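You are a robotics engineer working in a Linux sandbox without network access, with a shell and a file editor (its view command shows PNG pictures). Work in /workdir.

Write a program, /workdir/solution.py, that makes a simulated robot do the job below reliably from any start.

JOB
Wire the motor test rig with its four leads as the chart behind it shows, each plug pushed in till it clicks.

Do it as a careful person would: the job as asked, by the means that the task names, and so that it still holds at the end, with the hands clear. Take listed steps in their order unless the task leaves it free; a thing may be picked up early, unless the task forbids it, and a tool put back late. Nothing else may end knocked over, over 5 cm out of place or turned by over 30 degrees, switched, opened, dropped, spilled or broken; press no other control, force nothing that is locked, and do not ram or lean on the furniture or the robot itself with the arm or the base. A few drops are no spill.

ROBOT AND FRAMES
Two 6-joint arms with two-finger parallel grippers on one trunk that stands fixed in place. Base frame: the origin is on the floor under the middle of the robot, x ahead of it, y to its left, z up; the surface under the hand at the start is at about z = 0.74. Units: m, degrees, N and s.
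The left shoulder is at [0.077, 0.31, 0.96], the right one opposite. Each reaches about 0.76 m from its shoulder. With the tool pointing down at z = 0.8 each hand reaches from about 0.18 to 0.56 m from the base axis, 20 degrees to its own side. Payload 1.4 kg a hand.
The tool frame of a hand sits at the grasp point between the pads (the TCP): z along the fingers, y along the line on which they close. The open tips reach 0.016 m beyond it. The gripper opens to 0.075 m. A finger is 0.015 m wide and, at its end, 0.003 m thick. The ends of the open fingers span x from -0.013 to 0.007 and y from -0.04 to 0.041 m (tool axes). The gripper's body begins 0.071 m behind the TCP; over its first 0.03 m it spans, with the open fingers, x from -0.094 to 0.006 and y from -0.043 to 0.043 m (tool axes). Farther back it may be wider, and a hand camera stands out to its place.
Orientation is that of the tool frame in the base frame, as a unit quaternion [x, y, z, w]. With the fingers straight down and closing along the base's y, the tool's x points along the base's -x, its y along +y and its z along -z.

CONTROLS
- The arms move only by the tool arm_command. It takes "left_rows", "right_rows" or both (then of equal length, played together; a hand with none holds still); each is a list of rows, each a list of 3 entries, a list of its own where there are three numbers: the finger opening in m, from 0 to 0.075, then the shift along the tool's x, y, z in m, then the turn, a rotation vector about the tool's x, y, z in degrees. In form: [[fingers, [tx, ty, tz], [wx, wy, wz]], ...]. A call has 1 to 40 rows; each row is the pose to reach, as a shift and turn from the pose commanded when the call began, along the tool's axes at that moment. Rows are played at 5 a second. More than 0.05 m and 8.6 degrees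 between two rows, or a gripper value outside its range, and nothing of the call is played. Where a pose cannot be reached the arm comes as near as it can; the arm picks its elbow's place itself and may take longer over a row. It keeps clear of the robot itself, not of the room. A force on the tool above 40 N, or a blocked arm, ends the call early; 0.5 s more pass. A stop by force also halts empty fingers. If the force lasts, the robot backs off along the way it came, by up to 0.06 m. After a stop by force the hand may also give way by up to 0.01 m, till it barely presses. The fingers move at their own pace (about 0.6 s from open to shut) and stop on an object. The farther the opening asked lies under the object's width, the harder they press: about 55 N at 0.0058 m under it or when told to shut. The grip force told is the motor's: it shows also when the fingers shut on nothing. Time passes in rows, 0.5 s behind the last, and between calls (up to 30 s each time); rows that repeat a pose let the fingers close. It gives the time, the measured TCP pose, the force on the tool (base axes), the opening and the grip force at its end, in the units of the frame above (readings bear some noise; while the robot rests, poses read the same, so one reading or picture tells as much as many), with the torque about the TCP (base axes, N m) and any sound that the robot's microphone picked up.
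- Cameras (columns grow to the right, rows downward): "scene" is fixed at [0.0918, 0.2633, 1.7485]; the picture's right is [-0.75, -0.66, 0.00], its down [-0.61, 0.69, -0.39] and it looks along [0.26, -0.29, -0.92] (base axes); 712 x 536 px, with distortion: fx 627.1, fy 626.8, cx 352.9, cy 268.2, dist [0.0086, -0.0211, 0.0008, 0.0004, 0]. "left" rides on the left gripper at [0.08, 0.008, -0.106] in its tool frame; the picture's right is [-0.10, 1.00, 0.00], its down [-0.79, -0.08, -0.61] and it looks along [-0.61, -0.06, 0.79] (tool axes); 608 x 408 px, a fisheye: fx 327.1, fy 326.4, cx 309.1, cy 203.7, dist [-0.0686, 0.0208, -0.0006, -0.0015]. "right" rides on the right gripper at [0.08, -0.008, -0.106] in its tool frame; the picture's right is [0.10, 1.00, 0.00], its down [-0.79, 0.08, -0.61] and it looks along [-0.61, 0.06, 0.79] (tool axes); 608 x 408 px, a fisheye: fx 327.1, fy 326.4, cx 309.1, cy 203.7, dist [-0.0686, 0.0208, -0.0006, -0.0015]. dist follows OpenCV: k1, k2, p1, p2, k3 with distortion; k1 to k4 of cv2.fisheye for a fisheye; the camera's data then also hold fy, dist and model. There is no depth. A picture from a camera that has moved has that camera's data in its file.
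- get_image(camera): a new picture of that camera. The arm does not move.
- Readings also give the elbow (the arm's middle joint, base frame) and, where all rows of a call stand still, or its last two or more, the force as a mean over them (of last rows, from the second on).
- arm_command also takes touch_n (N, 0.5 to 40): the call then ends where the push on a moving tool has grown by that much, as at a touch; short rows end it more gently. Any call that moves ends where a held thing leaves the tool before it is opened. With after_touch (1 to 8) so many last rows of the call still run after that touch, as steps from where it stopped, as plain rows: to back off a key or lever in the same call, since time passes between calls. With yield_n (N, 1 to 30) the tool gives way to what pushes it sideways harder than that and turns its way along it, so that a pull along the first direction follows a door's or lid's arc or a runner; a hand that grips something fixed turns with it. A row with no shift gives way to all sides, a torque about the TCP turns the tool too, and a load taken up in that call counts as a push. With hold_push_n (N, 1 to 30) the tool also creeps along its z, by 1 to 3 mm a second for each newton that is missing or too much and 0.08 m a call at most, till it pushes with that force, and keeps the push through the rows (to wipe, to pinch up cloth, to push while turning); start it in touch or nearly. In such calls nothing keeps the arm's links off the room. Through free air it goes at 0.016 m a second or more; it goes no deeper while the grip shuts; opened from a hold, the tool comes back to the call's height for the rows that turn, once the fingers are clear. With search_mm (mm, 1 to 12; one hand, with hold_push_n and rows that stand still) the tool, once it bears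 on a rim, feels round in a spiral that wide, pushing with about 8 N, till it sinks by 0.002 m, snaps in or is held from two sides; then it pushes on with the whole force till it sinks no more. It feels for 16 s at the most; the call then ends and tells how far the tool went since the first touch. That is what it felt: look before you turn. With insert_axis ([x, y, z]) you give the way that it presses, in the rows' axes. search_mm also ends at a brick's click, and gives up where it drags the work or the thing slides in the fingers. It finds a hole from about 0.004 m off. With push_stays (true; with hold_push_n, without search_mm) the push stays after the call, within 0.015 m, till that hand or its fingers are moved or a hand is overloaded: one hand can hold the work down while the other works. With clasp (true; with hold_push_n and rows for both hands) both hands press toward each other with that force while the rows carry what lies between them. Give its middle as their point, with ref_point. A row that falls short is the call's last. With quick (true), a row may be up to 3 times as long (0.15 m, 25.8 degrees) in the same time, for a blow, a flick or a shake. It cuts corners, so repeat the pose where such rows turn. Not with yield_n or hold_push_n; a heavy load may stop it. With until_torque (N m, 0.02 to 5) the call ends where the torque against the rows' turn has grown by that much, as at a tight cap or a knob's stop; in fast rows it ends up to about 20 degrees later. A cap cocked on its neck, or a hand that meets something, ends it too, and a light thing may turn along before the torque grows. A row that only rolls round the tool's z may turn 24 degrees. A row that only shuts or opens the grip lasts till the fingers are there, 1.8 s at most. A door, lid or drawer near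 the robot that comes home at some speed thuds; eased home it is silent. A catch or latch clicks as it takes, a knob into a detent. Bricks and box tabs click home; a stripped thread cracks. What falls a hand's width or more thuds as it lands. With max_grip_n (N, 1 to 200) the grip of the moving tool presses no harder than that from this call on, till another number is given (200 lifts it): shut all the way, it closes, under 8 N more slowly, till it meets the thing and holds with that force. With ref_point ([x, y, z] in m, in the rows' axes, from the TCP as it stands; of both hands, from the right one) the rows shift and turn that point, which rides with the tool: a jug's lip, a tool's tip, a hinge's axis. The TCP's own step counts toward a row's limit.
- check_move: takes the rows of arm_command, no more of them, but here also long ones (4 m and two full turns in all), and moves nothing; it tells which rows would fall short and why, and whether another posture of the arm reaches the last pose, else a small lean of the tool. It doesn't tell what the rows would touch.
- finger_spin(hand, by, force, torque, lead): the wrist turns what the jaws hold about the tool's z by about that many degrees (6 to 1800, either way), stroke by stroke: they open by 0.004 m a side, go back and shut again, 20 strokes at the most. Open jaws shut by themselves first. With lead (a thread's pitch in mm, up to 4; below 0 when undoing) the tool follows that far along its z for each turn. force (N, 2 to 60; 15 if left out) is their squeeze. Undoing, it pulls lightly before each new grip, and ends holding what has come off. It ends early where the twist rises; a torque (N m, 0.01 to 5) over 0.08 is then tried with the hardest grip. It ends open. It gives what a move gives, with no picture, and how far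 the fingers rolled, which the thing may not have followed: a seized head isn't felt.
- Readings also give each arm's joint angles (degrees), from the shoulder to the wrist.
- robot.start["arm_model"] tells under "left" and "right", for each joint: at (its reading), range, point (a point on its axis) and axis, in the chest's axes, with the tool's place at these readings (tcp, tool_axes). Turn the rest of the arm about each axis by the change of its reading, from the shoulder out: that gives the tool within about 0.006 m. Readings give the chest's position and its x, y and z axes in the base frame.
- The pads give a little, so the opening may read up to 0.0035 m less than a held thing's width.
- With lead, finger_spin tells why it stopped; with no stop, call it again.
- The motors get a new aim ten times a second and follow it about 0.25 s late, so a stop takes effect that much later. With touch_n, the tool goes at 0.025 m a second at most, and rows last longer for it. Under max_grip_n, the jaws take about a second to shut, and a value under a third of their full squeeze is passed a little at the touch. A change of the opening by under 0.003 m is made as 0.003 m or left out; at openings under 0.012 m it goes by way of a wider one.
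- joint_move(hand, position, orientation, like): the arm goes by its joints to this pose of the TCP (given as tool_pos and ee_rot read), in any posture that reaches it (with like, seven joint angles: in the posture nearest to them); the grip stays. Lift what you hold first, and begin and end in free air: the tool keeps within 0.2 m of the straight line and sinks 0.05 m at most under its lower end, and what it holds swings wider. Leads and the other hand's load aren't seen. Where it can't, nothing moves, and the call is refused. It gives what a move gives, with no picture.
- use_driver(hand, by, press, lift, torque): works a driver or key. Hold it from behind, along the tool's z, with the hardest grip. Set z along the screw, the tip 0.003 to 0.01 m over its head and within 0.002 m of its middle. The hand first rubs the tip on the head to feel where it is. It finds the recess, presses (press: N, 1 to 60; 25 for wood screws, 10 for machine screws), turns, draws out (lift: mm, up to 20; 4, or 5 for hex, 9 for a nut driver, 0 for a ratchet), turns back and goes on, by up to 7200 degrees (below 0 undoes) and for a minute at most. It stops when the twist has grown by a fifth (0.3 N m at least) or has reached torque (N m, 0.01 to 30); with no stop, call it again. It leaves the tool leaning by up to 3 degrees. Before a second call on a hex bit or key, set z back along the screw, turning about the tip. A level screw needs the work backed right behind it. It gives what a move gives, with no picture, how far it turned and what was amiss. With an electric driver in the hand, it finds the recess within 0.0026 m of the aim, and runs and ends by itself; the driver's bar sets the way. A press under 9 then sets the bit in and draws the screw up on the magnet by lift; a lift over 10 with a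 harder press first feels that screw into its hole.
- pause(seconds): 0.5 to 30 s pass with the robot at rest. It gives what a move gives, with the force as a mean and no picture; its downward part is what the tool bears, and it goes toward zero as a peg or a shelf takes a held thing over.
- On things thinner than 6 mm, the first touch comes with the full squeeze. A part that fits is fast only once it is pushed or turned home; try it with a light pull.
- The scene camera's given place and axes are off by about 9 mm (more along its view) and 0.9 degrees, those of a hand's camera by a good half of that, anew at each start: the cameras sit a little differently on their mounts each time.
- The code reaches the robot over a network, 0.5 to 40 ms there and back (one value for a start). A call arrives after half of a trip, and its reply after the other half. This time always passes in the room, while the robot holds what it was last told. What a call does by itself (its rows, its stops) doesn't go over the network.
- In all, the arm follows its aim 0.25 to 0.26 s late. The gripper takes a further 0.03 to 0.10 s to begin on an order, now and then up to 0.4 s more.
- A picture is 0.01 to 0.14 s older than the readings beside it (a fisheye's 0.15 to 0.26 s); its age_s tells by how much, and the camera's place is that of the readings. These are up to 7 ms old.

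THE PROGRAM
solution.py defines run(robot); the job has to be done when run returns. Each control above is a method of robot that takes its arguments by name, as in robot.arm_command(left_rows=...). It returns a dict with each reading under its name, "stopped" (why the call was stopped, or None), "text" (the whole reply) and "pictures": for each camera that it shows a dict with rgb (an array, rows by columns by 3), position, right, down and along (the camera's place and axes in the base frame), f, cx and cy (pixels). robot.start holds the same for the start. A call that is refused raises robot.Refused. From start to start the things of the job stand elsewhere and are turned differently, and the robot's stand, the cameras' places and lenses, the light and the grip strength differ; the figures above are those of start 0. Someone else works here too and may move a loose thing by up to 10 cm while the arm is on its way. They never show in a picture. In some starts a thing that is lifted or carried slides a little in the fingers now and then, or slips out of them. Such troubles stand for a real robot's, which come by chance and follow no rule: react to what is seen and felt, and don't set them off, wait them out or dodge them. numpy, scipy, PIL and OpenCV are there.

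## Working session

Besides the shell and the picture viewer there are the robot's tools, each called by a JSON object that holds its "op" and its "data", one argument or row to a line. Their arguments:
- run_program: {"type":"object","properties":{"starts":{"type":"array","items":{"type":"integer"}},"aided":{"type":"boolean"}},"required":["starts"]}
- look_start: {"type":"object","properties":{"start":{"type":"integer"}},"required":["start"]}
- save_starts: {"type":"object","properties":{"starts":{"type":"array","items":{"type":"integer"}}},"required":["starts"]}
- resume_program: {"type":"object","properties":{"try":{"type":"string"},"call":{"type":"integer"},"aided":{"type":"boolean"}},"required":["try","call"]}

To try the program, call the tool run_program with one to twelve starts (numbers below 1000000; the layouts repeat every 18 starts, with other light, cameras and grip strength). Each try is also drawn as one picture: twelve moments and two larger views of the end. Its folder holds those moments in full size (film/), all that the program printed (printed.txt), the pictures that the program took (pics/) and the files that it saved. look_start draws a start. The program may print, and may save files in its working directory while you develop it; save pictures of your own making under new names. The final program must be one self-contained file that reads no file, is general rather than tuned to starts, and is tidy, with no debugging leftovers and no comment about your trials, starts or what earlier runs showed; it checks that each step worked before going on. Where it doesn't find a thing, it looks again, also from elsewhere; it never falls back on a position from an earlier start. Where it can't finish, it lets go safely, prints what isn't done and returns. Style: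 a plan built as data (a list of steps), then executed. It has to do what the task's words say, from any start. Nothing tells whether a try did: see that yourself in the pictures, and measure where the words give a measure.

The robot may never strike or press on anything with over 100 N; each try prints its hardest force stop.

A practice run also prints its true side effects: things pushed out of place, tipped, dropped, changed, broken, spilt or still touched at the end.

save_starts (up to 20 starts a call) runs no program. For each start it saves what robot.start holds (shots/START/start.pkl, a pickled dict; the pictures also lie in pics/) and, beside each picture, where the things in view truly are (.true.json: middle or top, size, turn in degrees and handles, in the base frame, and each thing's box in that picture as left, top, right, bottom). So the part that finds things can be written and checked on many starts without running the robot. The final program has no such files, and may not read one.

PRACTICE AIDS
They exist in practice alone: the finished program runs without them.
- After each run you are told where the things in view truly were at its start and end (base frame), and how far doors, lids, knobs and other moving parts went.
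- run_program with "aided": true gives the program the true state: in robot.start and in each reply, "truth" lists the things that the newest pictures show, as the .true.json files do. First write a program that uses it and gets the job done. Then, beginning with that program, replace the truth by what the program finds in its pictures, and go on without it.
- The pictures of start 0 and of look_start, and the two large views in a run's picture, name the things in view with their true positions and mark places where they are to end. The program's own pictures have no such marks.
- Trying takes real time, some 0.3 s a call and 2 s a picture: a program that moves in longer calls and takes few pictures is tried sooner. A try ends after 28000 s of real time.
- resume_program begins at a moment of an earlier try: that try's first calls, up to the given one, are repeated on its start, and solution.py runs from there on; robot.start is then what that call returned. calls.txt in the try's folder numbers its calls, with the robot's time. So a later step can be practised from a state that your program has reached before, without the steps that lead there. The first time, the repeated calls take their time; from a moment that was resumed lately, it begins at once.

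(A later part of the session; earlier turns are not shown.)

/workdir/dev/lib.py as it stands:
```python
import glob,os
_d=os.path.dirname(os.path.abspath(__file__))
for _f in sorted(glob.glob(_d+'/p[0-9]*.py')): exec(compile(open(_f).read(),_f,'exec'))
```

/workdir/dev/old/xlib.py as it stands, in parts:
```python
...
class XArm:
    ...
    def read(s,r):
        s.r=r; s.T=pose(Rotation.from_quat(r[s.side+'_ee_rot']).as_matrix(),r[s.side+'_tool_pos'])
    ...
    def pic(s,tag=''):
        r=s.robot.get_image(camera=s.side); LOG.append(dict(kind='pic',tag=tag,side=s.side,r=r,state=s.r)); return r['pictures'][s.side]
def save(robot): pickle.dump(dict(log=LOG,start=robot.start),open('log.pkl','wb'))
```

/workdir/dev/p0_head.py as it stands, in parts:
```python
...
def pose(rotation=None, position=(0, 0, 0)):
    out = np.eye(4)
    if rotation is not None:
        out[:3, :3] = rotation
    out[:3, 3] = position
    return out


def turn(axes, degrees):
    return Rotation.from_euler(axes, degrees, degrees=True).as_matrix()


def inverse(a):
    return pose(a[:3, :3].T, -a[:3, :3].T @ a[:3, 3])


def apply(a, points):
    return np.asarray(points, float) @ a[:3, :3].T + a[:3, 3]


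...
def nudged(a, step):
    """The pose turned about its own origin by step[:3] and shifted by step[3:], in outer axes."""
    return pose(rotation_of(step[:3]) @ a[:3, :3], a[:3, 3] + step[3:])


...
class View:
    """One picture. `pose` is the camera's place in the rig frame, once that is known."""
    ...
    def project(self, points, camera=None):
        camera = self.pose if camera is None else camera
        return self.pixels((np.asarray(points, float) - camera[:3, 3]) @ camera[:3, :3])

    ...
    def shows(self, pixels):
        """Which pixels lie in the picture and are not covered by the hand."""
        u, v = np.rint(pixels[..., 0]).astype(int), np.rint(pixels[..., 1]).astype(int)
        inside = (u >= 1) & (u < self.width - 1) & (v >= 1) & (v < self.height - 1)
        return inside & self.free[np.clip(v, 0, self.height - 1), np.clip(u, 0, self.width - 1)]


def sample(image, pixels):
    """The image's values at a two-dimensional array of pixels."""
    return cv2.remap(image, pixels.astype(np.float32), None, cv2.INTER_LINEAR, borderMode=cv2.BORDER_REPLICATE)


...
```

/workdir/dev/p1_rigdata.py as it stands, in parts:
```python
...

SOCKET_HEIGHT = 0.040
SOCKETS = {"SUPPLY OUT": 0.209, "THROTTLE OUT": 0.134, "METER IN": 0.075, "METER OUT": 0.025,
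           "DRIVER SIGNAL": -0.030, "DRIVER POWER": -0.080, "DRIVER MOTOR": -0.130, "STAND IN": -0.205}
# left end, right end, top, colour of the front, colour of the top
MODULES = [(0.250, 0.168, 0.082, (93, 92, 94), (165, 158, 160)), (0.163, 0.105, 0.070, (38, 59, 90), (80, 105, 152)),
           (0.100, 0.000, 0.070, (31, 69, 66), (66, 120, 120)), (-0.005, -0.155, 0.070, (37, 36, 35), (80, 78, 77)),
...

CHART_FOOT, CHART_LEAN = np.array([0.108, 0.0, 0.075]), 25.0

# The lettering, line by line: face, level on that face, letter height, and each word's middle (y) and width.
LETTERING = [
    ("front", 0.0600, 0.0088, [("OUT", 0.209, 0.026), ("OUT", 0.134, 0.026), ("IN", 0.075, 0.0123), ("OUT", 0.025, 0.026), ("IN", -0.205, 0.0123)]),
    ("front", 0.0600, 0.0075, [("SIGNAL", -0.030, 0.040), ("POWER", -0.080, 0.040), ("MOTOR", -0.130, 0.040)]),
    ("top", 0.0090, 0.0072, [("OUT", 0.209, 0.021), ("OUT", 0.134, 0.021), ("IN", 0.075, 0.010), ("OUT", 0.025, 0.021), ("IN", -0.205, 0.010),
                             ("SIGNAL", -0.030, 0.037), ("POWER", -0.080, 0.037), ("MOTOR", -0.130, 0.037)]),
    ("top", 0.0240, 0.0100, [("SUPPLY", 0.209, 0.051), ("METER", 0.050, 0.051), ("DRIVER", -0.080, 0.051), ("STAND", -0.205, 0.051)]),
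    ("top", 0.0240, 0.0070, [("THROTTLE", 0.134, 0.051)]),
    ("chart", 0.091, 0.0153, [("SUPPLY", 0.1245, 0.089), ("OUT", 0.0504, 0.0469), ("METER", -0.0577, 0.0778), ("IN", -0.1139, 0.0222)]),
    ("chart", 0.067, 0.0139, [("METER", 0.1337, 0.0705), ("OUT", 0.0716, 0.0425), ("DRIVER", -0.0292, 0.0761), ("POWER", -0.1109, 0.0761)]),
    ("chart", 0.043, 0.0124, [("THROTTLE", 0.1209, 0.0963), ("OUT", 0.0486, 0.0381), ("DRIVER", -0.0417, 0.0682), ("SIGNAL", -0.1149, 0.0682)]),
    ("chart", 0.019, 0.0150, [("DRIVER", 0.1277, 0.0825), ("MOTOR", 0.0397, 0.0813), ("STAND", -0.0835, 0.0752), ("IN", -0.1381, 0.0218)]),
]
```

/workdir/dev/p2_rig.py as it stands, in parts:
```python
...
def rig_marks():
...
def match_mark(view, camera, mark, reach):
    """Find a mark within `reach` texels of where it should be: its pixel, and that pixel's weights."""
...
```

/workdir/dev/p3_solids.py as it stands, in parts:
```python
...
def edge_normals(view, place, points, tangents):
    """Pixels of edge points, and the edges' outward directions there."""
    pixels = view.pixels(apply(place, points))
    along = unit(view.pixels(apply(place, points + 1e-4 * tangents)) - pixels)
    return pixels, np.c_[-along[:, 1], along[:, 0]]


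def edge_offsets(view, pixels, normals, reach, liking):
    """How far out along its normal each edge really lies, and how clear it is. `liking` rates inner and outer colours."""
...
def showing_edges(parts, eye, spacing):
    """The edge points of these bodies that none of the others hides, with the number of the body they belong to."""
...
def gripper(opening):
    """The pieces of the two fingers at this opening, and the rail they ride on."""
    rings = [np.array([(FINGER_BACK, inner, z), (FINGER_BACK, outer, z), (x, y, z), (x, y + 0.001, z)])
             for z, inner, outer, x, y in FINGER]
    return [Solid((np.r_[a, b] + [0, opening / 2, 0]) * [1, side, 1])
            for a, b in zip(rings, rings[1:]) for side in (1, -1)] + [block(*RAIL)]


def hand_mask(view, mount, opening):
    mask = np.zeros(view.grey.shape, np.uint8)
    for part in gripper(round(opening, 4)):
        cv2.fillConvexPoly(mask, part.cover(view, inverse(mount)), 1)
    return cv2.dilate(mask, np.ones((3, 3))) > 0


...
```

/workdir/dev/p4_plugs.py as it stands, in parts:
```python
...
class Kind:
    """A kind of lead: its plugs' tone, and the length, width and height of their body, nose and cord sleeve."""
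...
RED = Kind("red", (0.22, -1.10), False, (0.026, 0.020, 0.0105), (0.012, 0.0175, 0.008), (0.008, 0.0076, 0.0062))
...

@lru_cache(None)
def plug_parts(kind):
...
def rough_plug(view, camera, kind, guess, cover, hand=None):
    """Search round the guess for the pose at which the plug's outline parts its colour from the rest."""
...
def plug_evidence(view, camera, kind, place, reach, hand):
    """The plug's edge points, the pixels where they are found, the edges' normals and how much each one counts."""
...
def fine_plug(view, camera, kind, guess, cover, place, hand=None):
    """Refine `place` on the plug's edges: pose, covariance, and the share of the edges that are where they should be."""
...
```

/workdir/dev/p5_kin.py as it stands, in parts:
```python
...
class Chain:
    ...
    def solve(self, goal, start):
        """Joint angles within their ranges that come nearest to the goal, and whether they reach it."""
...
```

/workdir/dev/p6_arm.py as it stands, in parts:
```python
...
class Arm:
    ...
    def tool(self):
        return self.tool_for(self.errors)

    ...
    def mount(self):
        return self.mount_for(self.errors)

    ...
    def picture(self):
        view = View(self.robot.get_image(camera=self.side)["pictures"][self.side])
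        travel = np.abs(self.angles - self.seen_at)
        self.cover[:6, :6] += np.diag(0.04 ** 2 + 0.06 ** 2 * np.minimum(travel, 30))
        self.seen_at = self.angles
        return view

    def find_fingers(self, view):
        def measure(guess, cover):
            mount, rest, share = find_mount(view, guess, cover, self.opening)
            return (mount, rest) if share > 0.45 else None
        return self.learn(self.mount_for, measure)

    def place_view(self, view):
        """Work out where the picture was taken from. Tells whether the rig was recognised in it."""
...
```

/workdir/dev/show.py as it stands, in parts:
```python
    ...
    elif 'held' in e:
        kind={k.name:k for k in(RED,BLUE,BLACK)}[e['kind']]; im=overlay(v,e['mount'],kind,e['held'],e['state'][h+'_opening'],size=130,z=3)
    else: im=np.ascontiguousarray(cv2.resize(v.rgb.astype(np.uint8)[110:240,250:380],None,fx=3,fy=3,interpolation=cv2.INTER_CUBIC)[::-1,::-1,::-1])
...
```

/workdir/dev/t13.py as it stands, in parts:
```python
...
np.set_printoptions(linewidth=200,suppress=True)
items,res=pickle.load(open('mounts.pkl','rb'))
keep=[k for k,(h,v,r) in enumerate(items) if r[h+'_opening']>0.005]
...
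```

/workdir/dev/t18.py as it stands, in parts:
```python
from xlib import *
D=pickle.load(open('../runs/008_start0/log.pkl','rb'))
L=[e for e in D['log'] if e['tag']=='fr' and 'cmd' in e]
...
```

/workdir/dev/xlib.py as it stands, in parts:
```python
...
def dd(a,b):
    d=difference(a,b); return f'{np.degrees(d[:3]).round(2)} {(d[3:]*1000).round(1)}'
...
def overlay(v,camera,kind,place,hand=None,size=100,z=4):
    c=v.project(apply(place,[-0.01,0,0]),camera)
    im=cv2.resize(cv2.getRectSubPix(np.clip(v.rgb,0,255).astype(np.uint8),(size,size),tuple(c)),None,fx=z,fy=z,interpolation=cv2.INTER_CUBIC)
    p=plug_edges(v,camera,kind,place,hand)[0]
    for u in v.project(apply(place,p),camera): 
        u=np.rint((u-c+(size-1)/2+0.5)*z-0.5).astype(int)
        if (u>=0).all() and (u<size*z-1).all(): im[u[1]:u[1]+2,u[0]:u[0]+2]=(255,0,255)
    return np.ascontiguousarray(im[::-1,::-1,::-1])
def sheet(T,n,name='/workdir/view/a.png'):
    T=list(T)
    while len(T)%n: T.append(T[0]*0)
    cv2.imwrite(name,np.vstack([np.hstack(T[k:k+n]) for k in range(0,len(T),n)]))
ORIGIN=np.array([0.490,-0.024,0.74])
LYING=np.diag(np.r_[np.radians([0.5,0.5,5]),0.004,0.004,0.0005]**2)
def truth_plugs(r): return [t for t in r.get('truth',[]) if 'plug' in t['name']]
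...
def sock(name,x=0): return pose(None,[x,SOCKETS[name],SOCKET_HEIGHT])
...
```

View /workdir/view/a.png

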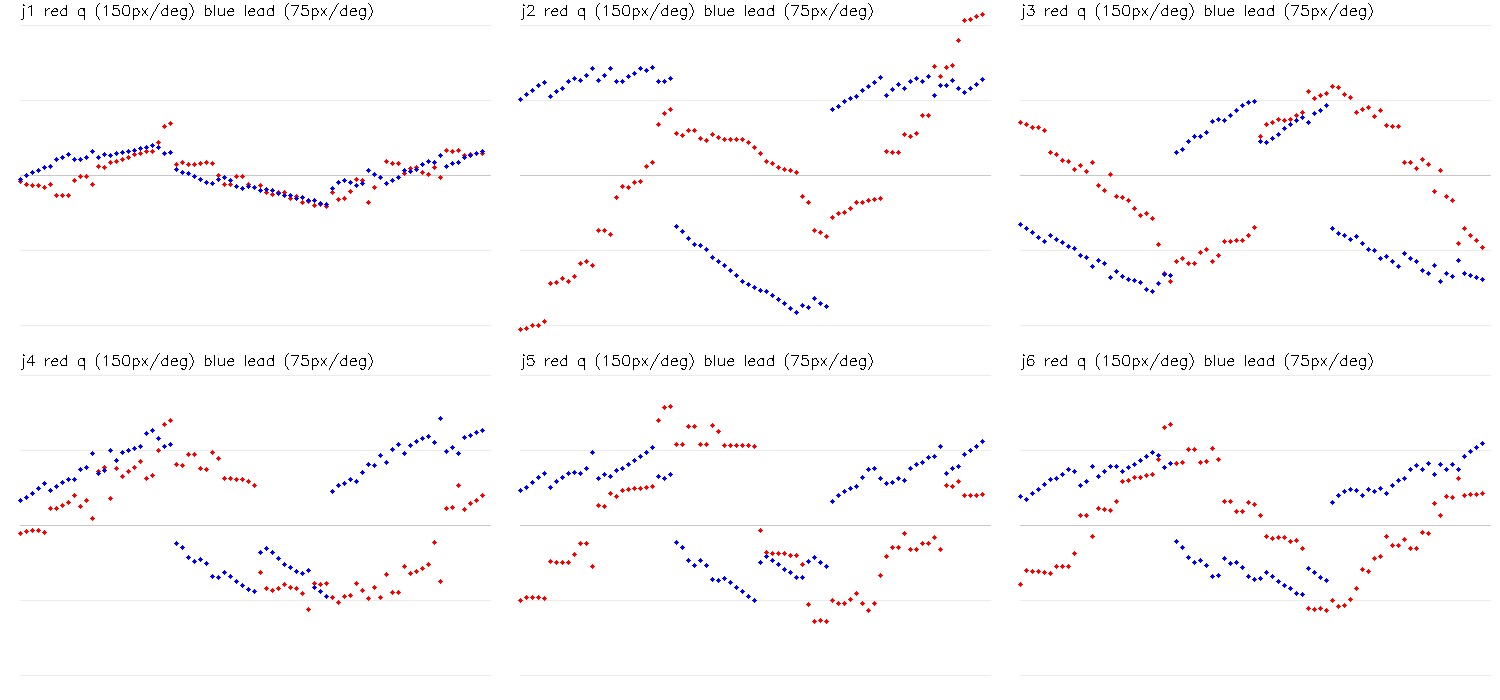

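```bash
cd /workdir/dev; cat > ba.py <<'E'
from xlib import *
from scipy.optimize._numdiff import approx_derivative, group_columns
from scipy.sparse import lil_matrix, diags
import dataclasses
D=pickle.load(open('../runs/008_start0/log.pkl','rb'))
V=[]
for e in D['log']:
    if e['name']=='get_image' and e['tag']=='cal' and 'pose' in e:
        h=e['kw']['camera']; v=View(e['r']['pictures'][h]); v.pose=e['pose']; v.free&=~hand_mask(v,e['mount'],e['state'][h+'_opening']); V.append(v)
del D
TR=[(0,[0.392,-0.221],-97),(0,[0.385,-0.279],-97),(0,[0.436,0.068],-87),(0,[0.438,0.01],-87),(1,[0.379,-0.152],-82),(1,[0.37,-0.094],-82),(2,[0.361,0.147],-109),(2,[0.38,0.202],-110)]
kinds=[RED,BLUE,BLACK]; marks=rig_marks()
plugs=[pose(turn('z',y+90),[c[0]-0.49,c[1]+0.024,kinds[k].body[2]/2])@pose(None,[0.011,0,0]) for k,c,y in TR]
nv,nm=len(V),len(marks); mid=np.array([m.middle for m in marks]); mid0=mid.copy(); off=np.zeros(3)
for it in range(4):
    obs=[]
    for i,v in enumerate(V):
        for j,m in enumerate(marks):
            m.middle=mid[j]
            hit=match_mark(v,v.pose,m,6 if it==0 else 3)
            if hit: obs.append(('m',i,j,hit[0],{'front':0.15,'top':0.25,'chart':0.25}[m.face]))
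        for j,(k,_,_) in enumerate(TR):
            p=v.project(apply(plugs[j],[[-0.03,0,0],[0.012,0,0]]))
            if not v.shows(p).all() or np.linalg.norm(v.pose[:3,3]-plugs[j][:3,3])>0.28: continue
            pl=plugs[j]
            if it==0: pl=rough_plug(v,v.pose,kinds[k],pl,LYING/4)
            pts,fd,nr,w=plug_evidence(v,v.pose,kinds[k],pl,2,None); ok=w>0.15
            if ok.sum()>20: obs.append(('p',i,j,pts[ok],fd[ok],nr[ok],w[ok]))
    o1=6*nv; o2=o1+3*nm; o3=o2+48; o4=o3+18; N=o4+3
    sc=np.r_[np.ones(3)*0.01,np.ones(3)*0.001]
    def unpack(x):
        return [nudged(v.pose,x[6*i:6*i+6]*sc) for i,v in enumerate(V)],mid+x[o1:o2].reshape(-1,3)*0.001,[nudged(p,x[o2+6*j:o2+6*j+6]*sc) for j,p in enumerate(plugs)],x[o3:o4].reshape(3,6)*0.001+np.array([k.body+k.nose for k in kinds])
    def f(x,S=None):
        C,M,P,Dm=unpack(x); out=[]; cols=[]
        for o in obs:
            i,j=o[1:3]
            if o[0]=='m': out.append((V[i].project(M[j],C[i])-o[3])/o[4]); cols.append([*range(6*i,6*i+6),*range(o1+3*j,o1+3*j+3)])
            else:
                k=TR[j][0]; kd=kinds[k]; p=o[3]; isn=p[:,0]>1e-6
                d=Dm[k].copy()
                if kd.round: d[2]=d[1]
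                p=p*np.where(isn[:,None],d[3:]/kd.nose,d[:3]/kd.body)
                out.append(((V[i].project(apply(P[j],p),C[i])-o[4])*o[5]).sum(1)*o[6]/0.6); cols.append([*range(6*i,6*i+6),*range(o2+6*j,o2+6*j+6),*range(o3+6*k,o3+6*k+6)])
        for j,m in enumerate(marks):
            s={'front':[0.00002,0.0003 if it else 0.001,0.003],'top':[0.003,0.001,0.003],'chart':[0.01,0.01,0.01]}[m.face]
            out.append((M[j]-mid0[j])/s); cols.append(range(o1+3*j,o1+3*j+3))
        for j,(k,c,y) in enumerate(TR):
            kd=kinds[k]; H=Dm[k][1 if kd.round else 2]
            cen=apply(P[j],[(Dm[k][3]-Dm[k][0]-kd.sleeve[0])/2,0,0])
            out.append(np.r_[(cen[:2]+[0.49,-0.024]+(off+x[o4:]*0.001)[:2]-c)/0.0004,(apply(P[j],[-0.013,0,0])[2]-H/2)/0.0001,P[j][2,0]/0.01,P[j][2,1]/0.01]); cols.append([*range(o2+6*j,o2+6*j+6),*range(o3+6*k,o3+6*k+6),*range(o4,N)])
        if S is not None:
            r=0
            for a,c in zip(out,cols): S[r:r+len(a),list(c)]=1; r+=len(a)
        return np.concatenate(out)
    x=np.zeros(N); r=f(x); S=lil_matrix((len(r),N),dtype=int); f(x,S); S=S.tocsr(); G=group_columns(S)
    for k in range(5):
        r=f(x); J=approx_derivative(f,x,method='2-point',abs_step=1e-3,sparsity=(S,G)); w=1/(1+(r/1.2)**2)
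        w[-(3*nm+40):]=1
        H=(J.T@diags(w)@J).toarray()+np.eye(N)*0.03; x-=np.linalg.solve(H,J.T@(w*r)+0.03*x)
    C,mid,plugs,Dm=unpack(x); off=off+x[o4:]*0.001
    for v,c in zip(V,C): v.pose=c
    Dm[1,2]=Dm[1,1]
    kinds=[dataclasses.replace(k,body=tuple(d[:3]),nose=tuple(d[3:])) for k,d in zip(kinds,Dm)]
    print(it,len(obs),np.median(np.abs(r)).round(3),(Dm*1000).round(2).tolist(),off.round(4))
sd=np.sqrt(np.diag(np.linalg.inv(H))); print(sd[o3:o4].reshape(3,6).round(2))
for j,m in enumerate(marks): print(m.name,m.face,sum(o[0]=='m' and o[2]==j for o in obs),(mid[j]*1000).round(1),((mid[j]-mid0[j])*1000).round(1))
print(r[-40:].reshape(8,5).round(1))
pickle.dump((V,mid,plugs),open('ba.pkl','wb'))
E
time python ba.py
```

```text
0 935 0.251 [[26.6, 20.2, 9.75, 10.85, 17.43, 7.09], [27.64, 11.53, 11.53, 15.45, 3.5, 3.5], [27.29, 20.05, 9.58, 10.43, 16.52, 4.63]] [-0.0001 -0.0001  0.    ]
1 943 0.236 [[27.26, 20.16, 9.56, 10.33, 17.35, 6.75], [27.79, 11.53, 11.53, 15.68, 3.5, 3.5], [27.39, 20.02, 9.35, 10.16, 16.57, 4.29]] [-0.0001 -0.0001  0.    ]
2 944 0.245 [[27.46, 20.16, 9.53, 10.16, 17.28, 6.7], [27.8, 11.53, 11.53, 15.73, 3.5, 3.5], [27.4, 20.02, 9.3, 10.13, 16.58, 4.22]] [-0.0001 -0.0001  0.    ]
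3 945 0.245 [[27.51, 20.17, 9.52, 10.11, 17.26, 6.69], [27.81, 11.53, 11.53, 15.74, 3.5, 3.5], [27.41, 20.02, 9.29, 10.12, 16.58, 4.22]] [-0.0001 -0.0002  0.    ]
[[0.03 0.02 0.02 0.03 0.03 0.04]
 [0.04 0.02 5.77 0.65 5.77 5.77]
 [0.05 0.04 0.05 0.05 0.06 0.08]]
OUT front 32 [  0.  209.   60.4] [0.  0.  0.4]
OUT front 41 [ -0.  134.   60.6] [-0.  -0.   0.6]
IN front 40 [-0.  75.  60.6] [-0.  -0.   0.6]
OUT front 42 [-0.  25.  60.6] [-0.  -0.   0.6]
IN front 30 [  -0.  -205.6   60.5] [-0.  -0.6  0.5]
SIGNAL front 45 [  0.  -29.7  60.7] [0.  0.3 0.7]
POWER front 44 [  0.  -79.8  60.5] [0.  0.2 0.5]
MOTOR front 42 [   0.  -129.8   60.7] [0.  0.2 0.7]
OUT top 7 [  8.8 209.2  82.9] [-0.2  0.2  0.9]
OUT top 14 [  8.7 134.1  70.9] [-0.3  0.1  0.9]
IN top 10 [ 8.8 75.1 70.9] [-0.2  0.1  0.9]
OUT top 10 [ 8.6 25.1 70.9] [-0.4  0.1  0.9]
IN top 5 [   8.8 -205.6   70.8] [-0.2 -0.6  0.8]
SIGNAL top 11 [  8.6 -29.8  71. ] [-0.4  0.2  1. ]
POWER top 13 [  8.4 -79.8  70.9] [-0.6  0.2  0.9]
MOTOR top 9 [   8.6 -129.8   70.9] [-0.4  0.2  0.9]
SUPPLY top 8 [ 24.  208.7  82.8] [-0.  -0.3  0.8]
METER top 8 [23.9 50.1 70.8] [-0.1  0.1  0.8]
DRIVER top 17 [ 23.5 -79.9  70.8] [-0.5  0.1  0.8]
STAND top 8 [  23.6 -205.2   70.8] [-0.4 -0.2  0.8]
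THROTTLE top 11 [ 23.7 134.1  70.8] [-0.3  0.1  0.8]
SUPPLY chart 14 [148.1 124.6 156. ] [ 1.7  0.1 -1.5]
OUT chart 13 [148.5  52.6 156. ] [ 2.   2.2 -1.4]
METER chart 6 [149.  -55.7 156.2] [ 2.5  2.  -1.3]
IN chart 14 [ 148.6 -111.6  156.1] [ 2.1  2.3 -1.4]
METER chart 21 [138.2 133.8 134.5] [ 1.9  0.1 -1.2]
OUT chart 18 [138.2  72.1 134.3] [ 1.9  0.5 -1.4]
DRIVER chart 9 [138.2 -28.  134.3] [ 1.8  1.2 -1.4]
POWER chart 16 [ 138.4 -109.2  134.2] [ 2.1  1.7 -1.5]
THROTTLE chart 25 [128.1 121.3 113. ] [ 1.9  0.4 -1. ]
OUT chart 20 [128.1  50.2 112.9] [ 1.9  1.6 -1.1]
DRIVER chart 16 [128.1 -38.7 112.9] [ 1.9  3.  -1. ]
SIGNAL chart 23 [ 128.4 -110.8  113.1] [ 2.2  4.1 -0.9]
DRIVER chart 27 [117.9 127.7  91.3] [ 1.9  0.  -0.9]
MOTOR chart 18 [118.1  40.7  91.5] [ 2.   1.  -0.8]
STAND chart 22 [117.9 -80.2  91.5] [ 1.9  3.3 -0.7]
IN chart 30 [ 118.1 -133.8   91.3] [ 2.1  4.3 -0.9]
[[ 1.1 -0.1  1.5 -0.1 -0.4]
 [ 0.2  1.4  1.7 -0.3 -1.7]
 [-0.3 -0.3 -0.5  0.5  0.3]
 [ 1.3  0.1 -0.2  0.4  0.4]
 [-0.7  0.6 -2.3  0.5 -0.2]
 [ 0.8 -1.1 -2.5  0.3 -0.1]
 [-1.9 -0.6  3.3  0.   1.4]
 [-0.5 -0.1 -1.2  0.9  1.9]]
real	0m25.989s
user	0m24.787s
sys	0m1.493s
```

```bash
cd /workdir/dev; cat > t19.py <<'E'
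from xlib import *
items,res=pickle.load(open('mounts.pkl','rb'))
for k in (0,6,12,15,18,21,24,27,30):
    h,v,r=items[k]; m=res[k][0]
    pts,tg,ol,_=showing_edges(gripper(round(r[h+'_opening'],4)),m[:3,3],0.0003); u=ol&(pts[:,2]>-0.04)&(pts[:,2]<0.012)
    px,n=edge_normals(v,inverse(m),pts[u],tg[u]); off,cl=edge_offsets(v,px,n,2,lambda a,b:a.mean(-1)<0.7*b.mean(-1))
    px=px+n*off[:,None]; d=[];val=[];ins=[]
    P=sample(v.grey,px[:,None]+n[:,None]*np.arange(-5,5.1,1)[:,None])
    ok=(P[:,-3:].std(1)<3)&(P[:,:3].std(1)<2)&(P[:,-1]>2.2*P[:,0])&(np.abs(off)<0.6)
    if ok.sum()<5: continue
    Q=(P[ok]-P[ok][:,:2].mean(1,keepdims=True))/(P[ok][:,-2:].mean(1,keepdims=True)-P[ok][:,:2].mean(1,keepdims=True))
    print(h,ok.sum(),P[ok][:,[0,-1]].mean(0).round(),Q.mean(0).round(3))
V,mid,plugs=pickle.load(open('ba.pkl','rb'))
T=[]
for name,y in SOCKETS.items():
    ys=np.arange(0.016,-0.016,-0.0001)+y; zs=np.arange(0.070,0.030,-0.0001)
    X=np.stack([np.zeros((len(zs),len(ys))),ys[None]+0*zs[:,None],zs[:,None]+0*ys[None]],-1)
    acc=[]
    for v in V:
        p=v.project(X); d=np.linalg.norm(v.pose[:3,3]-[0,y,0.04])
        if d<0.23 and abs(v.pose[1,3]-y)<0.09 and v.shows(p[200:]).all(): acc.append(sample(v.rgb,p))
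    im=np.median(acc,0); im=255*(np.clip(im/np.percentile(im,99.5),0,1))**0.6
    im=np.ascontiguousarray(im[...,::-1]).astype(np.uint8); im[300,::6]=(0,0,255); im[::6,160]=(0,0,255); cv2.putText(im,str(len(acc)),(5,390),0,0.6,(0,255,0)); T.append(im)
sheet(T,4)
E
python t19.py
```

```text
right 344 [ 44. 142.] [-0.001  0.001 -0.006 -0.01   0.122  0.494  0.864  1.007  1.012  1.001  0.999]
left 453 [ 40. 128.] [ 0.001 -0.001 -0.004  0.017  0.168  0.486  0.8    0.968  1.009  1.004  0.996]
left 395 [ 47. 142.] [-0.     0.    -0.007  0.008  0.161  0.486  0.805  0.973  1.01   1.003  0.997]
right 176 [ 54. 142.] [-0.001  0.001 -0.003 -0.015  0.1    0.505  0.914  1.023  1.015  1.002  0.998]
left 598 [ 33. 118.] [-0.     0.    -0.007 -0.02   0.097  0.495  0.891  1.018  1.012  1.001  0.999]
right 397 [ 40. 137.] [-0.001  0.001 -0.007 -0.025  0.079  0.497  0.912  1.02   1.007  0.999  1.001]
left 366 [ 23. 100.] [-0.001  0.001 -0.009 -0.038  0.039  0.5    0.959  1.04   1.01   1.     1.   ]
right 360 [ 28. 102.] [-0.002  0.002  0.    -0.014  0.083  0.507  0.924  1.026  1.012  1.002  0.998]
left 387 [ 39. 116.] [ 0.001 -0.001 -0.006  0.019  0.175  0.486  0.794  0.962  1.004  1.002  0.998]
```

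View /workdir/view/a.png

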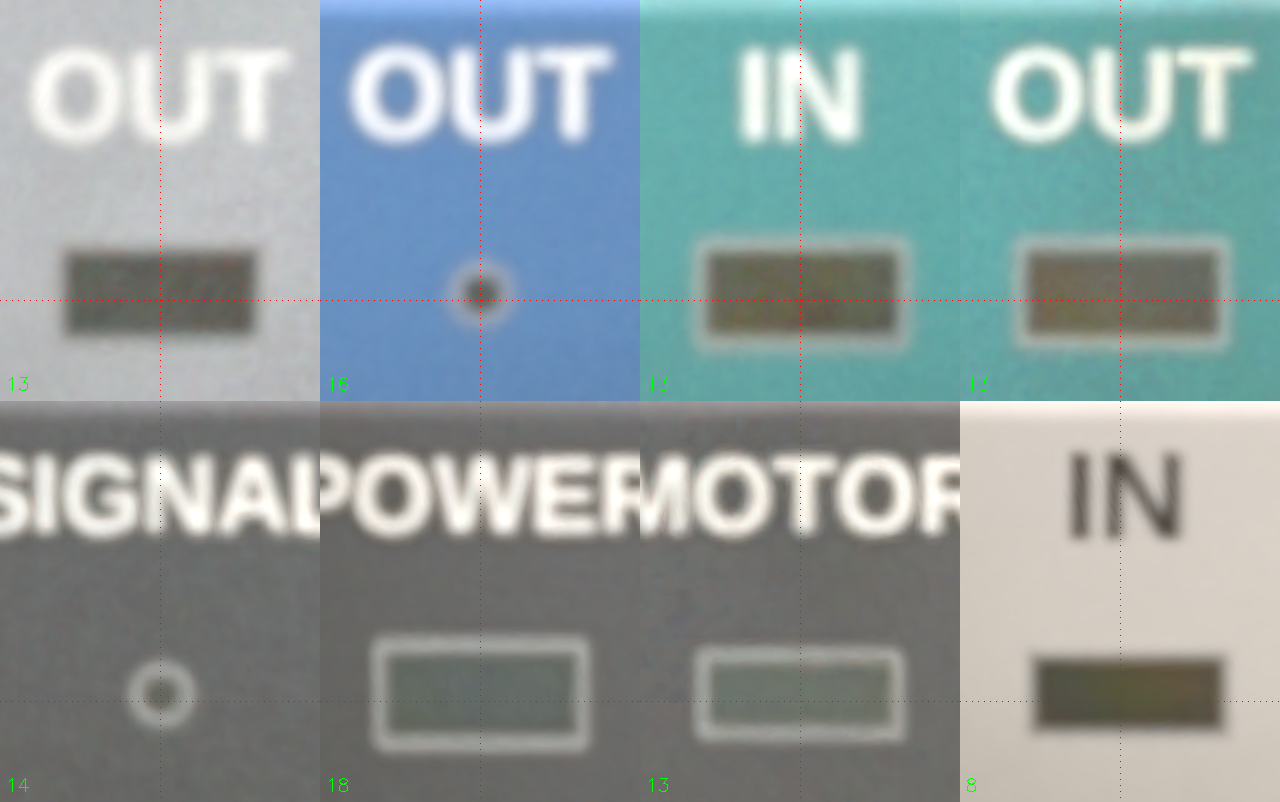

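```bash
cd /workdir/dev; python - <<'E'
s=open('p1_rigdata.py').read()
s=s.replace('SOCKET_HEIGHT = 0.040\n','SOCKET_HEIGHT = 0.0407\n').replace('np.array([0.108, 0.0, 0.075]), 25.0','np.array([0.1098, 0.0, 0.0743]), 25.2')
a=s.index('LETTERING = [')
s=s[:a]+'''LETTERING = [
    ("front", 0.0606, 0.0088, [("OUT", 0.209, 0.026), ("OUT", 0.134, 0.026), ("IN", 0.075, 0.0123),
                               ("OUT", 0.025, 0.026), ("IN", -0.2056, 0.0123)]),
    ("front", 0.0606, 0.0075, [("SIGNAL", -0.0297, 0.040), ("POWER", -0.0798, 0.040), ("MOTOR", -0.1298, 0.040)]),
    ("top", 0.0087, 0.0072, [("OUT", 0.2091, 0.021), ("OUT", 0.1341, 0.021), ("IN", 0.0751, 0.010),
                             ("OUT", 0.0251, 0.021), ("IN", -0.2056, 0.010), ("SIGNAL", -0.0298, 0.037),
                             ("POWER", -0.0798, 0.037), ("MOTOR", -0.1298, 0.037)]),
    ("top", 0.0237, 0.0100, [("SUPPLY", 0.2088, 0.051), ("METER", 0.0501, 0.051), ("DRIVER", -0.0799, 0.051),
                             ("STAND", -0.2052, 0.051)]),
    ("top", 0.0237, 0.0070, [("THROTTLE", 0.1341, 0.051)]),
    ("chart", 0.0904, 0.0153, [("SUPPLY", 0.1246, 0.089), ("OUT", 0.0526, 0.0469), ("METER", -0.0557, 0.0778),
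                               ("IN", -0.1116, 0.0222)]),
    ("chart", 0.0664, 0.0139, [("METER", 0.1338, 0.0705), ("OUT", 0.0721, 0.0425), ("DRIVER", -0.0280, 0.0761),
                               ("POWER", -0.1092, 0.0761)]),
    ("chart", 0.0428, 0.0124, [("THROTTLE", 0.1213, 0.0963), ("OUT", 0.0502, 0.0381), ("DRIVER", -0.0387, 0.0682),
                               ("SIGNAL", -0.1108, 0.0682)]),
    ("chart", 0.0190, 0.0150, [("DRIVER", 0.1277, 0.0825), ("MOTOR", 0.0407, 0.0813), ("STAND", -0.0802, 0.0752),
                               ("IN", -0.1338, 0.0218)]),
]

# The mouths of the flat sockets whose inside is darker than all round it: width and height.
DARK_MOUTHS = {"SUPPLY OUT": (0.0192, 0.0086), "METER IN": (0.0192, 0.0086), "METER OUT": (0.0192, 0.0086),
               "STAND IN": (0.0190, 0.0073)}

'''
s=s.replace('0.168, 0.082,','0.168, 0.0828,').replace(', 0.070, (',', 0.0708, (')
open('p1_rigdata.py','w').write(s)
s=open('p4_plugs.py').read()
a=s.index('RED = '); b=s.index('@lru_cache')
s=s[:a]+'''RED = Kind("red", (0.22, -1.10), False, (0.0276, 0.02017, 0.0095), (0.0101, 0.0173, 0.0067), (0.008, 0.0076, 0.0062))
BLUE = Kind("blue", (-0.58, 0.56), True, (0.0278, 0.01153, 0.01153), (0.014, 0.0035, 0.0035), (0.008, 0.008, 0.005))
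BLACK = Kind("black", (0.68, -0.92), False, (0.0275, 0.0201, 0.0094), (0.0101, 0.0167, 0.0046), (0.008, 0.0076, 0.0062))


'''+s[b:]
open('p4_plugs.py','w').write(s)
E
cat > t20.py <<'E'
from xlib import *
import sys
for run in ('006','007'):
  D=pickle.load(open(glob.glob(f'../runs/{run}_*/log.pkl')[0],'rb'))
  class R: start=D['start']
  A=Arm(R,'right'); P=[e for e in D['log'] if e['name']=='get_image']
  for i,e in enumerate(P):
    A.read(e['state']); R.get_image=lambda camera:e['r']; v=A.picture()
    if i==0: A.find_fingers(v)
    A.place_view(v)
    if 'held' in e:
        kind={k.name:k for k in(RED,BLUE,BLACK)}[e['kind']]; g=A.mount@inverse(e['mount'])@e['held']
        cov=np.diag(np.r_[np.radians([1.5,4,1.5]),0.006,0.0007,0.006]**2)
        f,rest,sh=fine_plug(v,A.mount,kind,g,cov,rough_plug(v,A.mount,kind,g,cov,A.opening),A.opening)
        p=A.tool@f; c=apply(p,[(kind.nose[0]-0.036)/2,0,0])+ORIGIN
        t=min(truth_plugs(e['r']) or truth_plugs(e['state']),key=lambda t:np.linalg.norm(t['centre']-c))
        if i%2: print(run,i,kind.name,len(v.marks),dd(p,sock('DRIVER SIGNAL' if kind.round else 'DRIVER POWER')),'est-true',((c-t['centre'])*1000).round(1),t['yaw'],t['tilt'],round(sh,2),(f[:3,3]*1000).round(1))
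E
python t20.py
```

```text
006 5 red 13 [-0.78  0.22 -8.55] [ -91.  -119.8   11.9] est-true [-2.8  0.1  0.6] -97.0 90 0.64 [-10.3  -0.5  23.7]
006 7 red 8 [-0.32  0.08 -0.04] [-24.3   1.2   3.4] est-true [-6.2 -0.7  2.1] -90.0 91 0.53 [-8.8 -0.6 20.8]
006 9 red 8 [-0.28 -2.1  -0.7 ] [-15.   -1.2   2. ] est-true [-6.  -1.   1.2] -91.0 92 0.67 [-9.1 -0.4 21. ]
006 11 red 8 [ 0.38  0.03 -0.28] [-15.   -1.2   2.4] est-true [-6.  -1.1  2.1] -90.0 92 0.6 [-9.1 -0.5 20.8]
006 13 red 8 [-0.37  0.66  0.26] [-14.2  -1.1   2.3] est-true [-5.1 -0.2  1.1] -90.0 90 0.63 [-9.  -0.4 21.2]
006 15 red 8 [-0.74  4.54  1.38] [-12.3  -0.5   2.3] est-true [-5.2 -0.8  1. ] -89.0 88 0.56 [-9.2 -0.1 21.9]
006 17 red 9 [-1.15  6.14  1.33] [-12.3  -0.7   2.9] est-true [-5.2 -1.   2. ] -89.0 87 0.59 [-9.1 -0.3 21. ]
007 5 blue 6 [ 0.47 -5.45  8.28] [-128.9  -40.3   -4.8] est-true [-17.8  -2.9 -18.2] -81.0 90 0.27 [10.9  0.1 29. ]
007 7 blue 8 [ 0.03 -3.84 -1.09] [-33.7  -0.  -11.4] est-true [-12.7  -0.8 -14.5] -90.0 90 0.32 [ 3.8 -0.4 28.8]
007 9 blue 8 [-0.54  0.85 -1.04] [-25.8  -0.8 -18. ] est-true [-11.8  -0.6 -15.1] -90.0 89 0.27 [ 3.5 -0.5 30.5]
007 11 blue 8 [-0.58 -0.71 -1.6 ] [-26.1  -0.9 -17.1] est-true [-12.1  -0.6 -14.5] -90.0 89 0.31 [ 3.3 -0.7 29.5]
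007 13 blue 8 [-0.58 -0.47 -1.26] [-25.2  -0.8 -17.4] est-true [-11.2  -0.6 -14.8] -90.0 89 0.29 [ 2.9 -0.6 30.2]
007 15 blue 8 [-0.54  0.04 -1.37] [-25.2  -0.8 -17.4] est-true [-11.2  -0.5 -14.7] -90.0 89 0.29 [ 2.8 -0.6 30.1]
007 17 blue 8 [-0.54  0.99 -1.02] [-24.4  -0.9 -17.8] est-true [-10.4  -0.7 -14.9] -90.0 88 0.29 [ 2.5 -0.6 30.7]
007 25 red 12 [ 0.22  0.13 -7.69] [ -88.1 -117.   -34.3] est-true [-2.9 -0.3  0.4] -97.0 90 0.6 [-13.2  -0.5  23.7]
007 27 red 6 [-0.48  0.32  1.33] [-42.5  -1.7  -4.1] est-true [-3.4 -1.   0.7] -89.0 89 0.69 [-13.2  -0.2  23.4]
007 29 red 8 [ 0.07 -1.01 -0.49] [-18.5  -0.6   1.6] est-true [-4.4 -0.5  1.1] -90.0 90 0.69 [-12.9  -0.3  22.9]
007 31 red 8 [-0.58 -0.55 -0.37] [-14.4  -0.7  -0.6] est-true [-4.3 -0.6  1. ] -90.0 90 0.65 [-12.9  -0.2  23. ]
007 33 red 8 [-0.75 -0.43 -0.11] [-14.2  -0.6  -0.6] est-true [-4.2 -0.6  1. ] -90.0 90 0.67 [-12.9  -0.2  23. ]
007 35 red 8 [-0.97 -0.44  0.01] [-14.2  -0.7  -0.6] est-true [-4.1 -0.7  1. ] -90.0 89 0.66 [-12.9  -0.2  23. ]
007 37 red 8 [-0.82 -0.36 -0.07] [-14.3  -0.7  -0.6] est-true [-4.3 -0.7  1.1] -90.0 89 0.65 [-12.8  -0.3  22.8]
```

```bash
cd /workdir/dev; cat > t21.py <<'E'
from xlib import *
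D=pickle.load(open('../runs/007_start0/log.pkl','rb'))
class R: start=D['start']
A=Arm(R,'right'); P=[e for e in D['log'] if e['name']=='get_image']; T=[]
for i,e in enumerate(P):
    A.read(e['state']); R.get_image=lambda camera:e['r']; v=A.picture()
    if i==0: A.find_fingers(v)
    A.place_view(v)
    if i in (4,5,12,24,25,33):
        kind={k.name:k for k in(RED,BLUE,BLACK)}[e['kind']]; g=A.mount@inverse(e['mount'])@e['held']
        c=apply(A.tool@g,[(kind.nose[0]-0.036)/2,0,0])+ORIGIN
        t=min(truth_plugs(e['r']) or truth_plugs(e['state']),key=lambda t:np.linalg.norm(t['centre']-c))
        p=A.tool@g; p[0,3]+=t['centre'][0]-c[0]
        cov=np.diag(np.r_[np.radians([1.5,3,1.5]),0.00005,0.002,0.002]**2)
        f,rest,sh=fine_plug(v,A.mount,kind,inverse(A.tool)@p,np.kron(np.eye(2),A.tool[:3,:3].T)@cov@np.kron(np.eye(2),A.tool[:3,:3]),g,A.opening)
        print(i,t['centre'],(apply(A.tool@f,[(kind.nose[0]-0.036)/2,0,0])+ORIGIN).round(4),sh,(f[:3,3]*1000).round(1),dd(A.tool@f,sock('DRIVER SIGNAL' if kind.round else 'DRIVER POWER')))
        v.rgb=255*(v.rgb/170)**0.7
        T.append(overlay(v,A.mount,kind,f,A.opening,size=84,z=7))
sheet(T,3)
E
python t21.py
```

```text
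4 [0.37, -0.095, 0.746] [ 0.37   -0.095   0.7462] 0.46875 [-14.1   0.4  25.6] [0.01 0.15 8.79] [-109.2  -39.4  -34.5]
5 [0.368, -0.093, 0.793] [ 0.368  -0.0932  0.7934] 0.5454545454545454 [-13.9   0.2  25.1] [0.12 0.56 8.76] [-111.1  -37.5   12.6]
12 [0.465, -0.054, 0.778] [ 0.465  -0.054   0.7769] 0.5230769230769231 [-13.9   0.3  25.3] [-0.58  0.6   0.37] [-14.    0.1  -4. ]Traceback (most recent call last):
  File "/workdir/dev/t21.py", line 10, in <module>
    kind={k.name:k for k in(RED,BLUE,BLACK)}[e['kind']]; g=A.mount@inverse(e['mount'])@e['held']
                                             ~^^^^^^^^
KeyError: 'kind'
```

View /workdir/view/a.png

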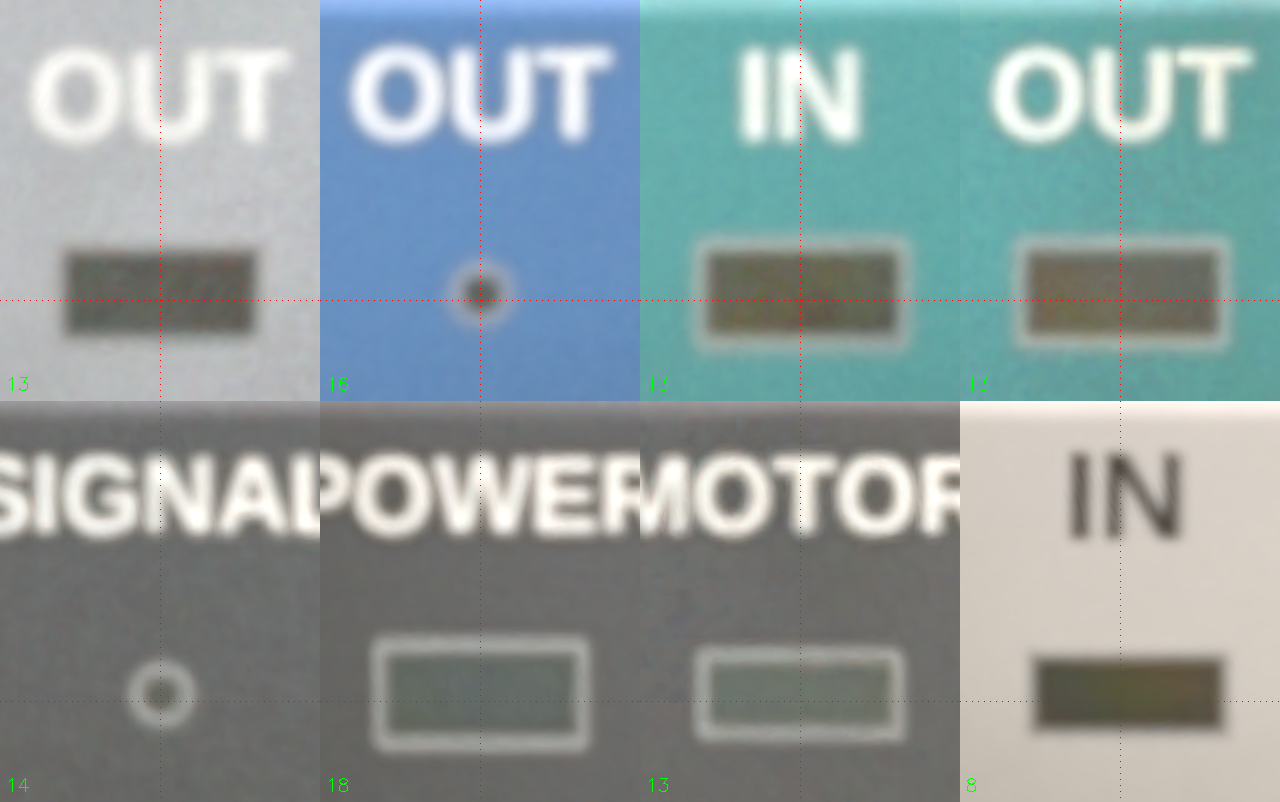

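```bash
cd /workdir/dev; sed -i 's/(4,5,12,24,25,33)/(4,5,12,25,26,33)/' t21.py; python t21.py
```

```text
4 [0.37, -0.095, 0.746] [ 0.37   -0.095   0.7462] 0.46875 [-14.1   0.4  25.6] [0.01 0.15 8.79] [-109.2  -39.4  -34.5]
5 [0.368, -0.093, 0.793] [ 0.368  -0.0932  0.7934] 0.5454545454545454 [-13.9   0.2  25.1] [0.12 0.56 8.76] [-111.1  -37.5   12.6]
12 [0.465, -0.054, 0.778] [ 0.465  -0.054   0.7769] 0.5230769230769231 [-13.9   0.3  25.3] [-0.58  0.6   0.37] [-14.    0.1  -4. ]
25 [0.392, -0.219, 0.746] [ 0.392  -0.2193  0.7453] 0.6028368794326241 [-15.   -0.2  26.2] [ 0.31 -0.27 -7.94] [ -85.2 -117.1  -35.3]
26 [0.39, -0.219, 0.791] [ 0.39   -0.2186  0.7904] 0.5524475524475524 [-15.3  -0.1  26.7] [-0.65  0.62 -7.5 ] [ -87.2 -116.3    9.6]
33 [0.467, -0.104, 0.779] [ 0.467  -0.104   0.7782] 0.6486486486486487 [-15.5   0.4  26.6] [-0.97 -1.66 -0.49] [-10.1  -0.1  -2.1]
```

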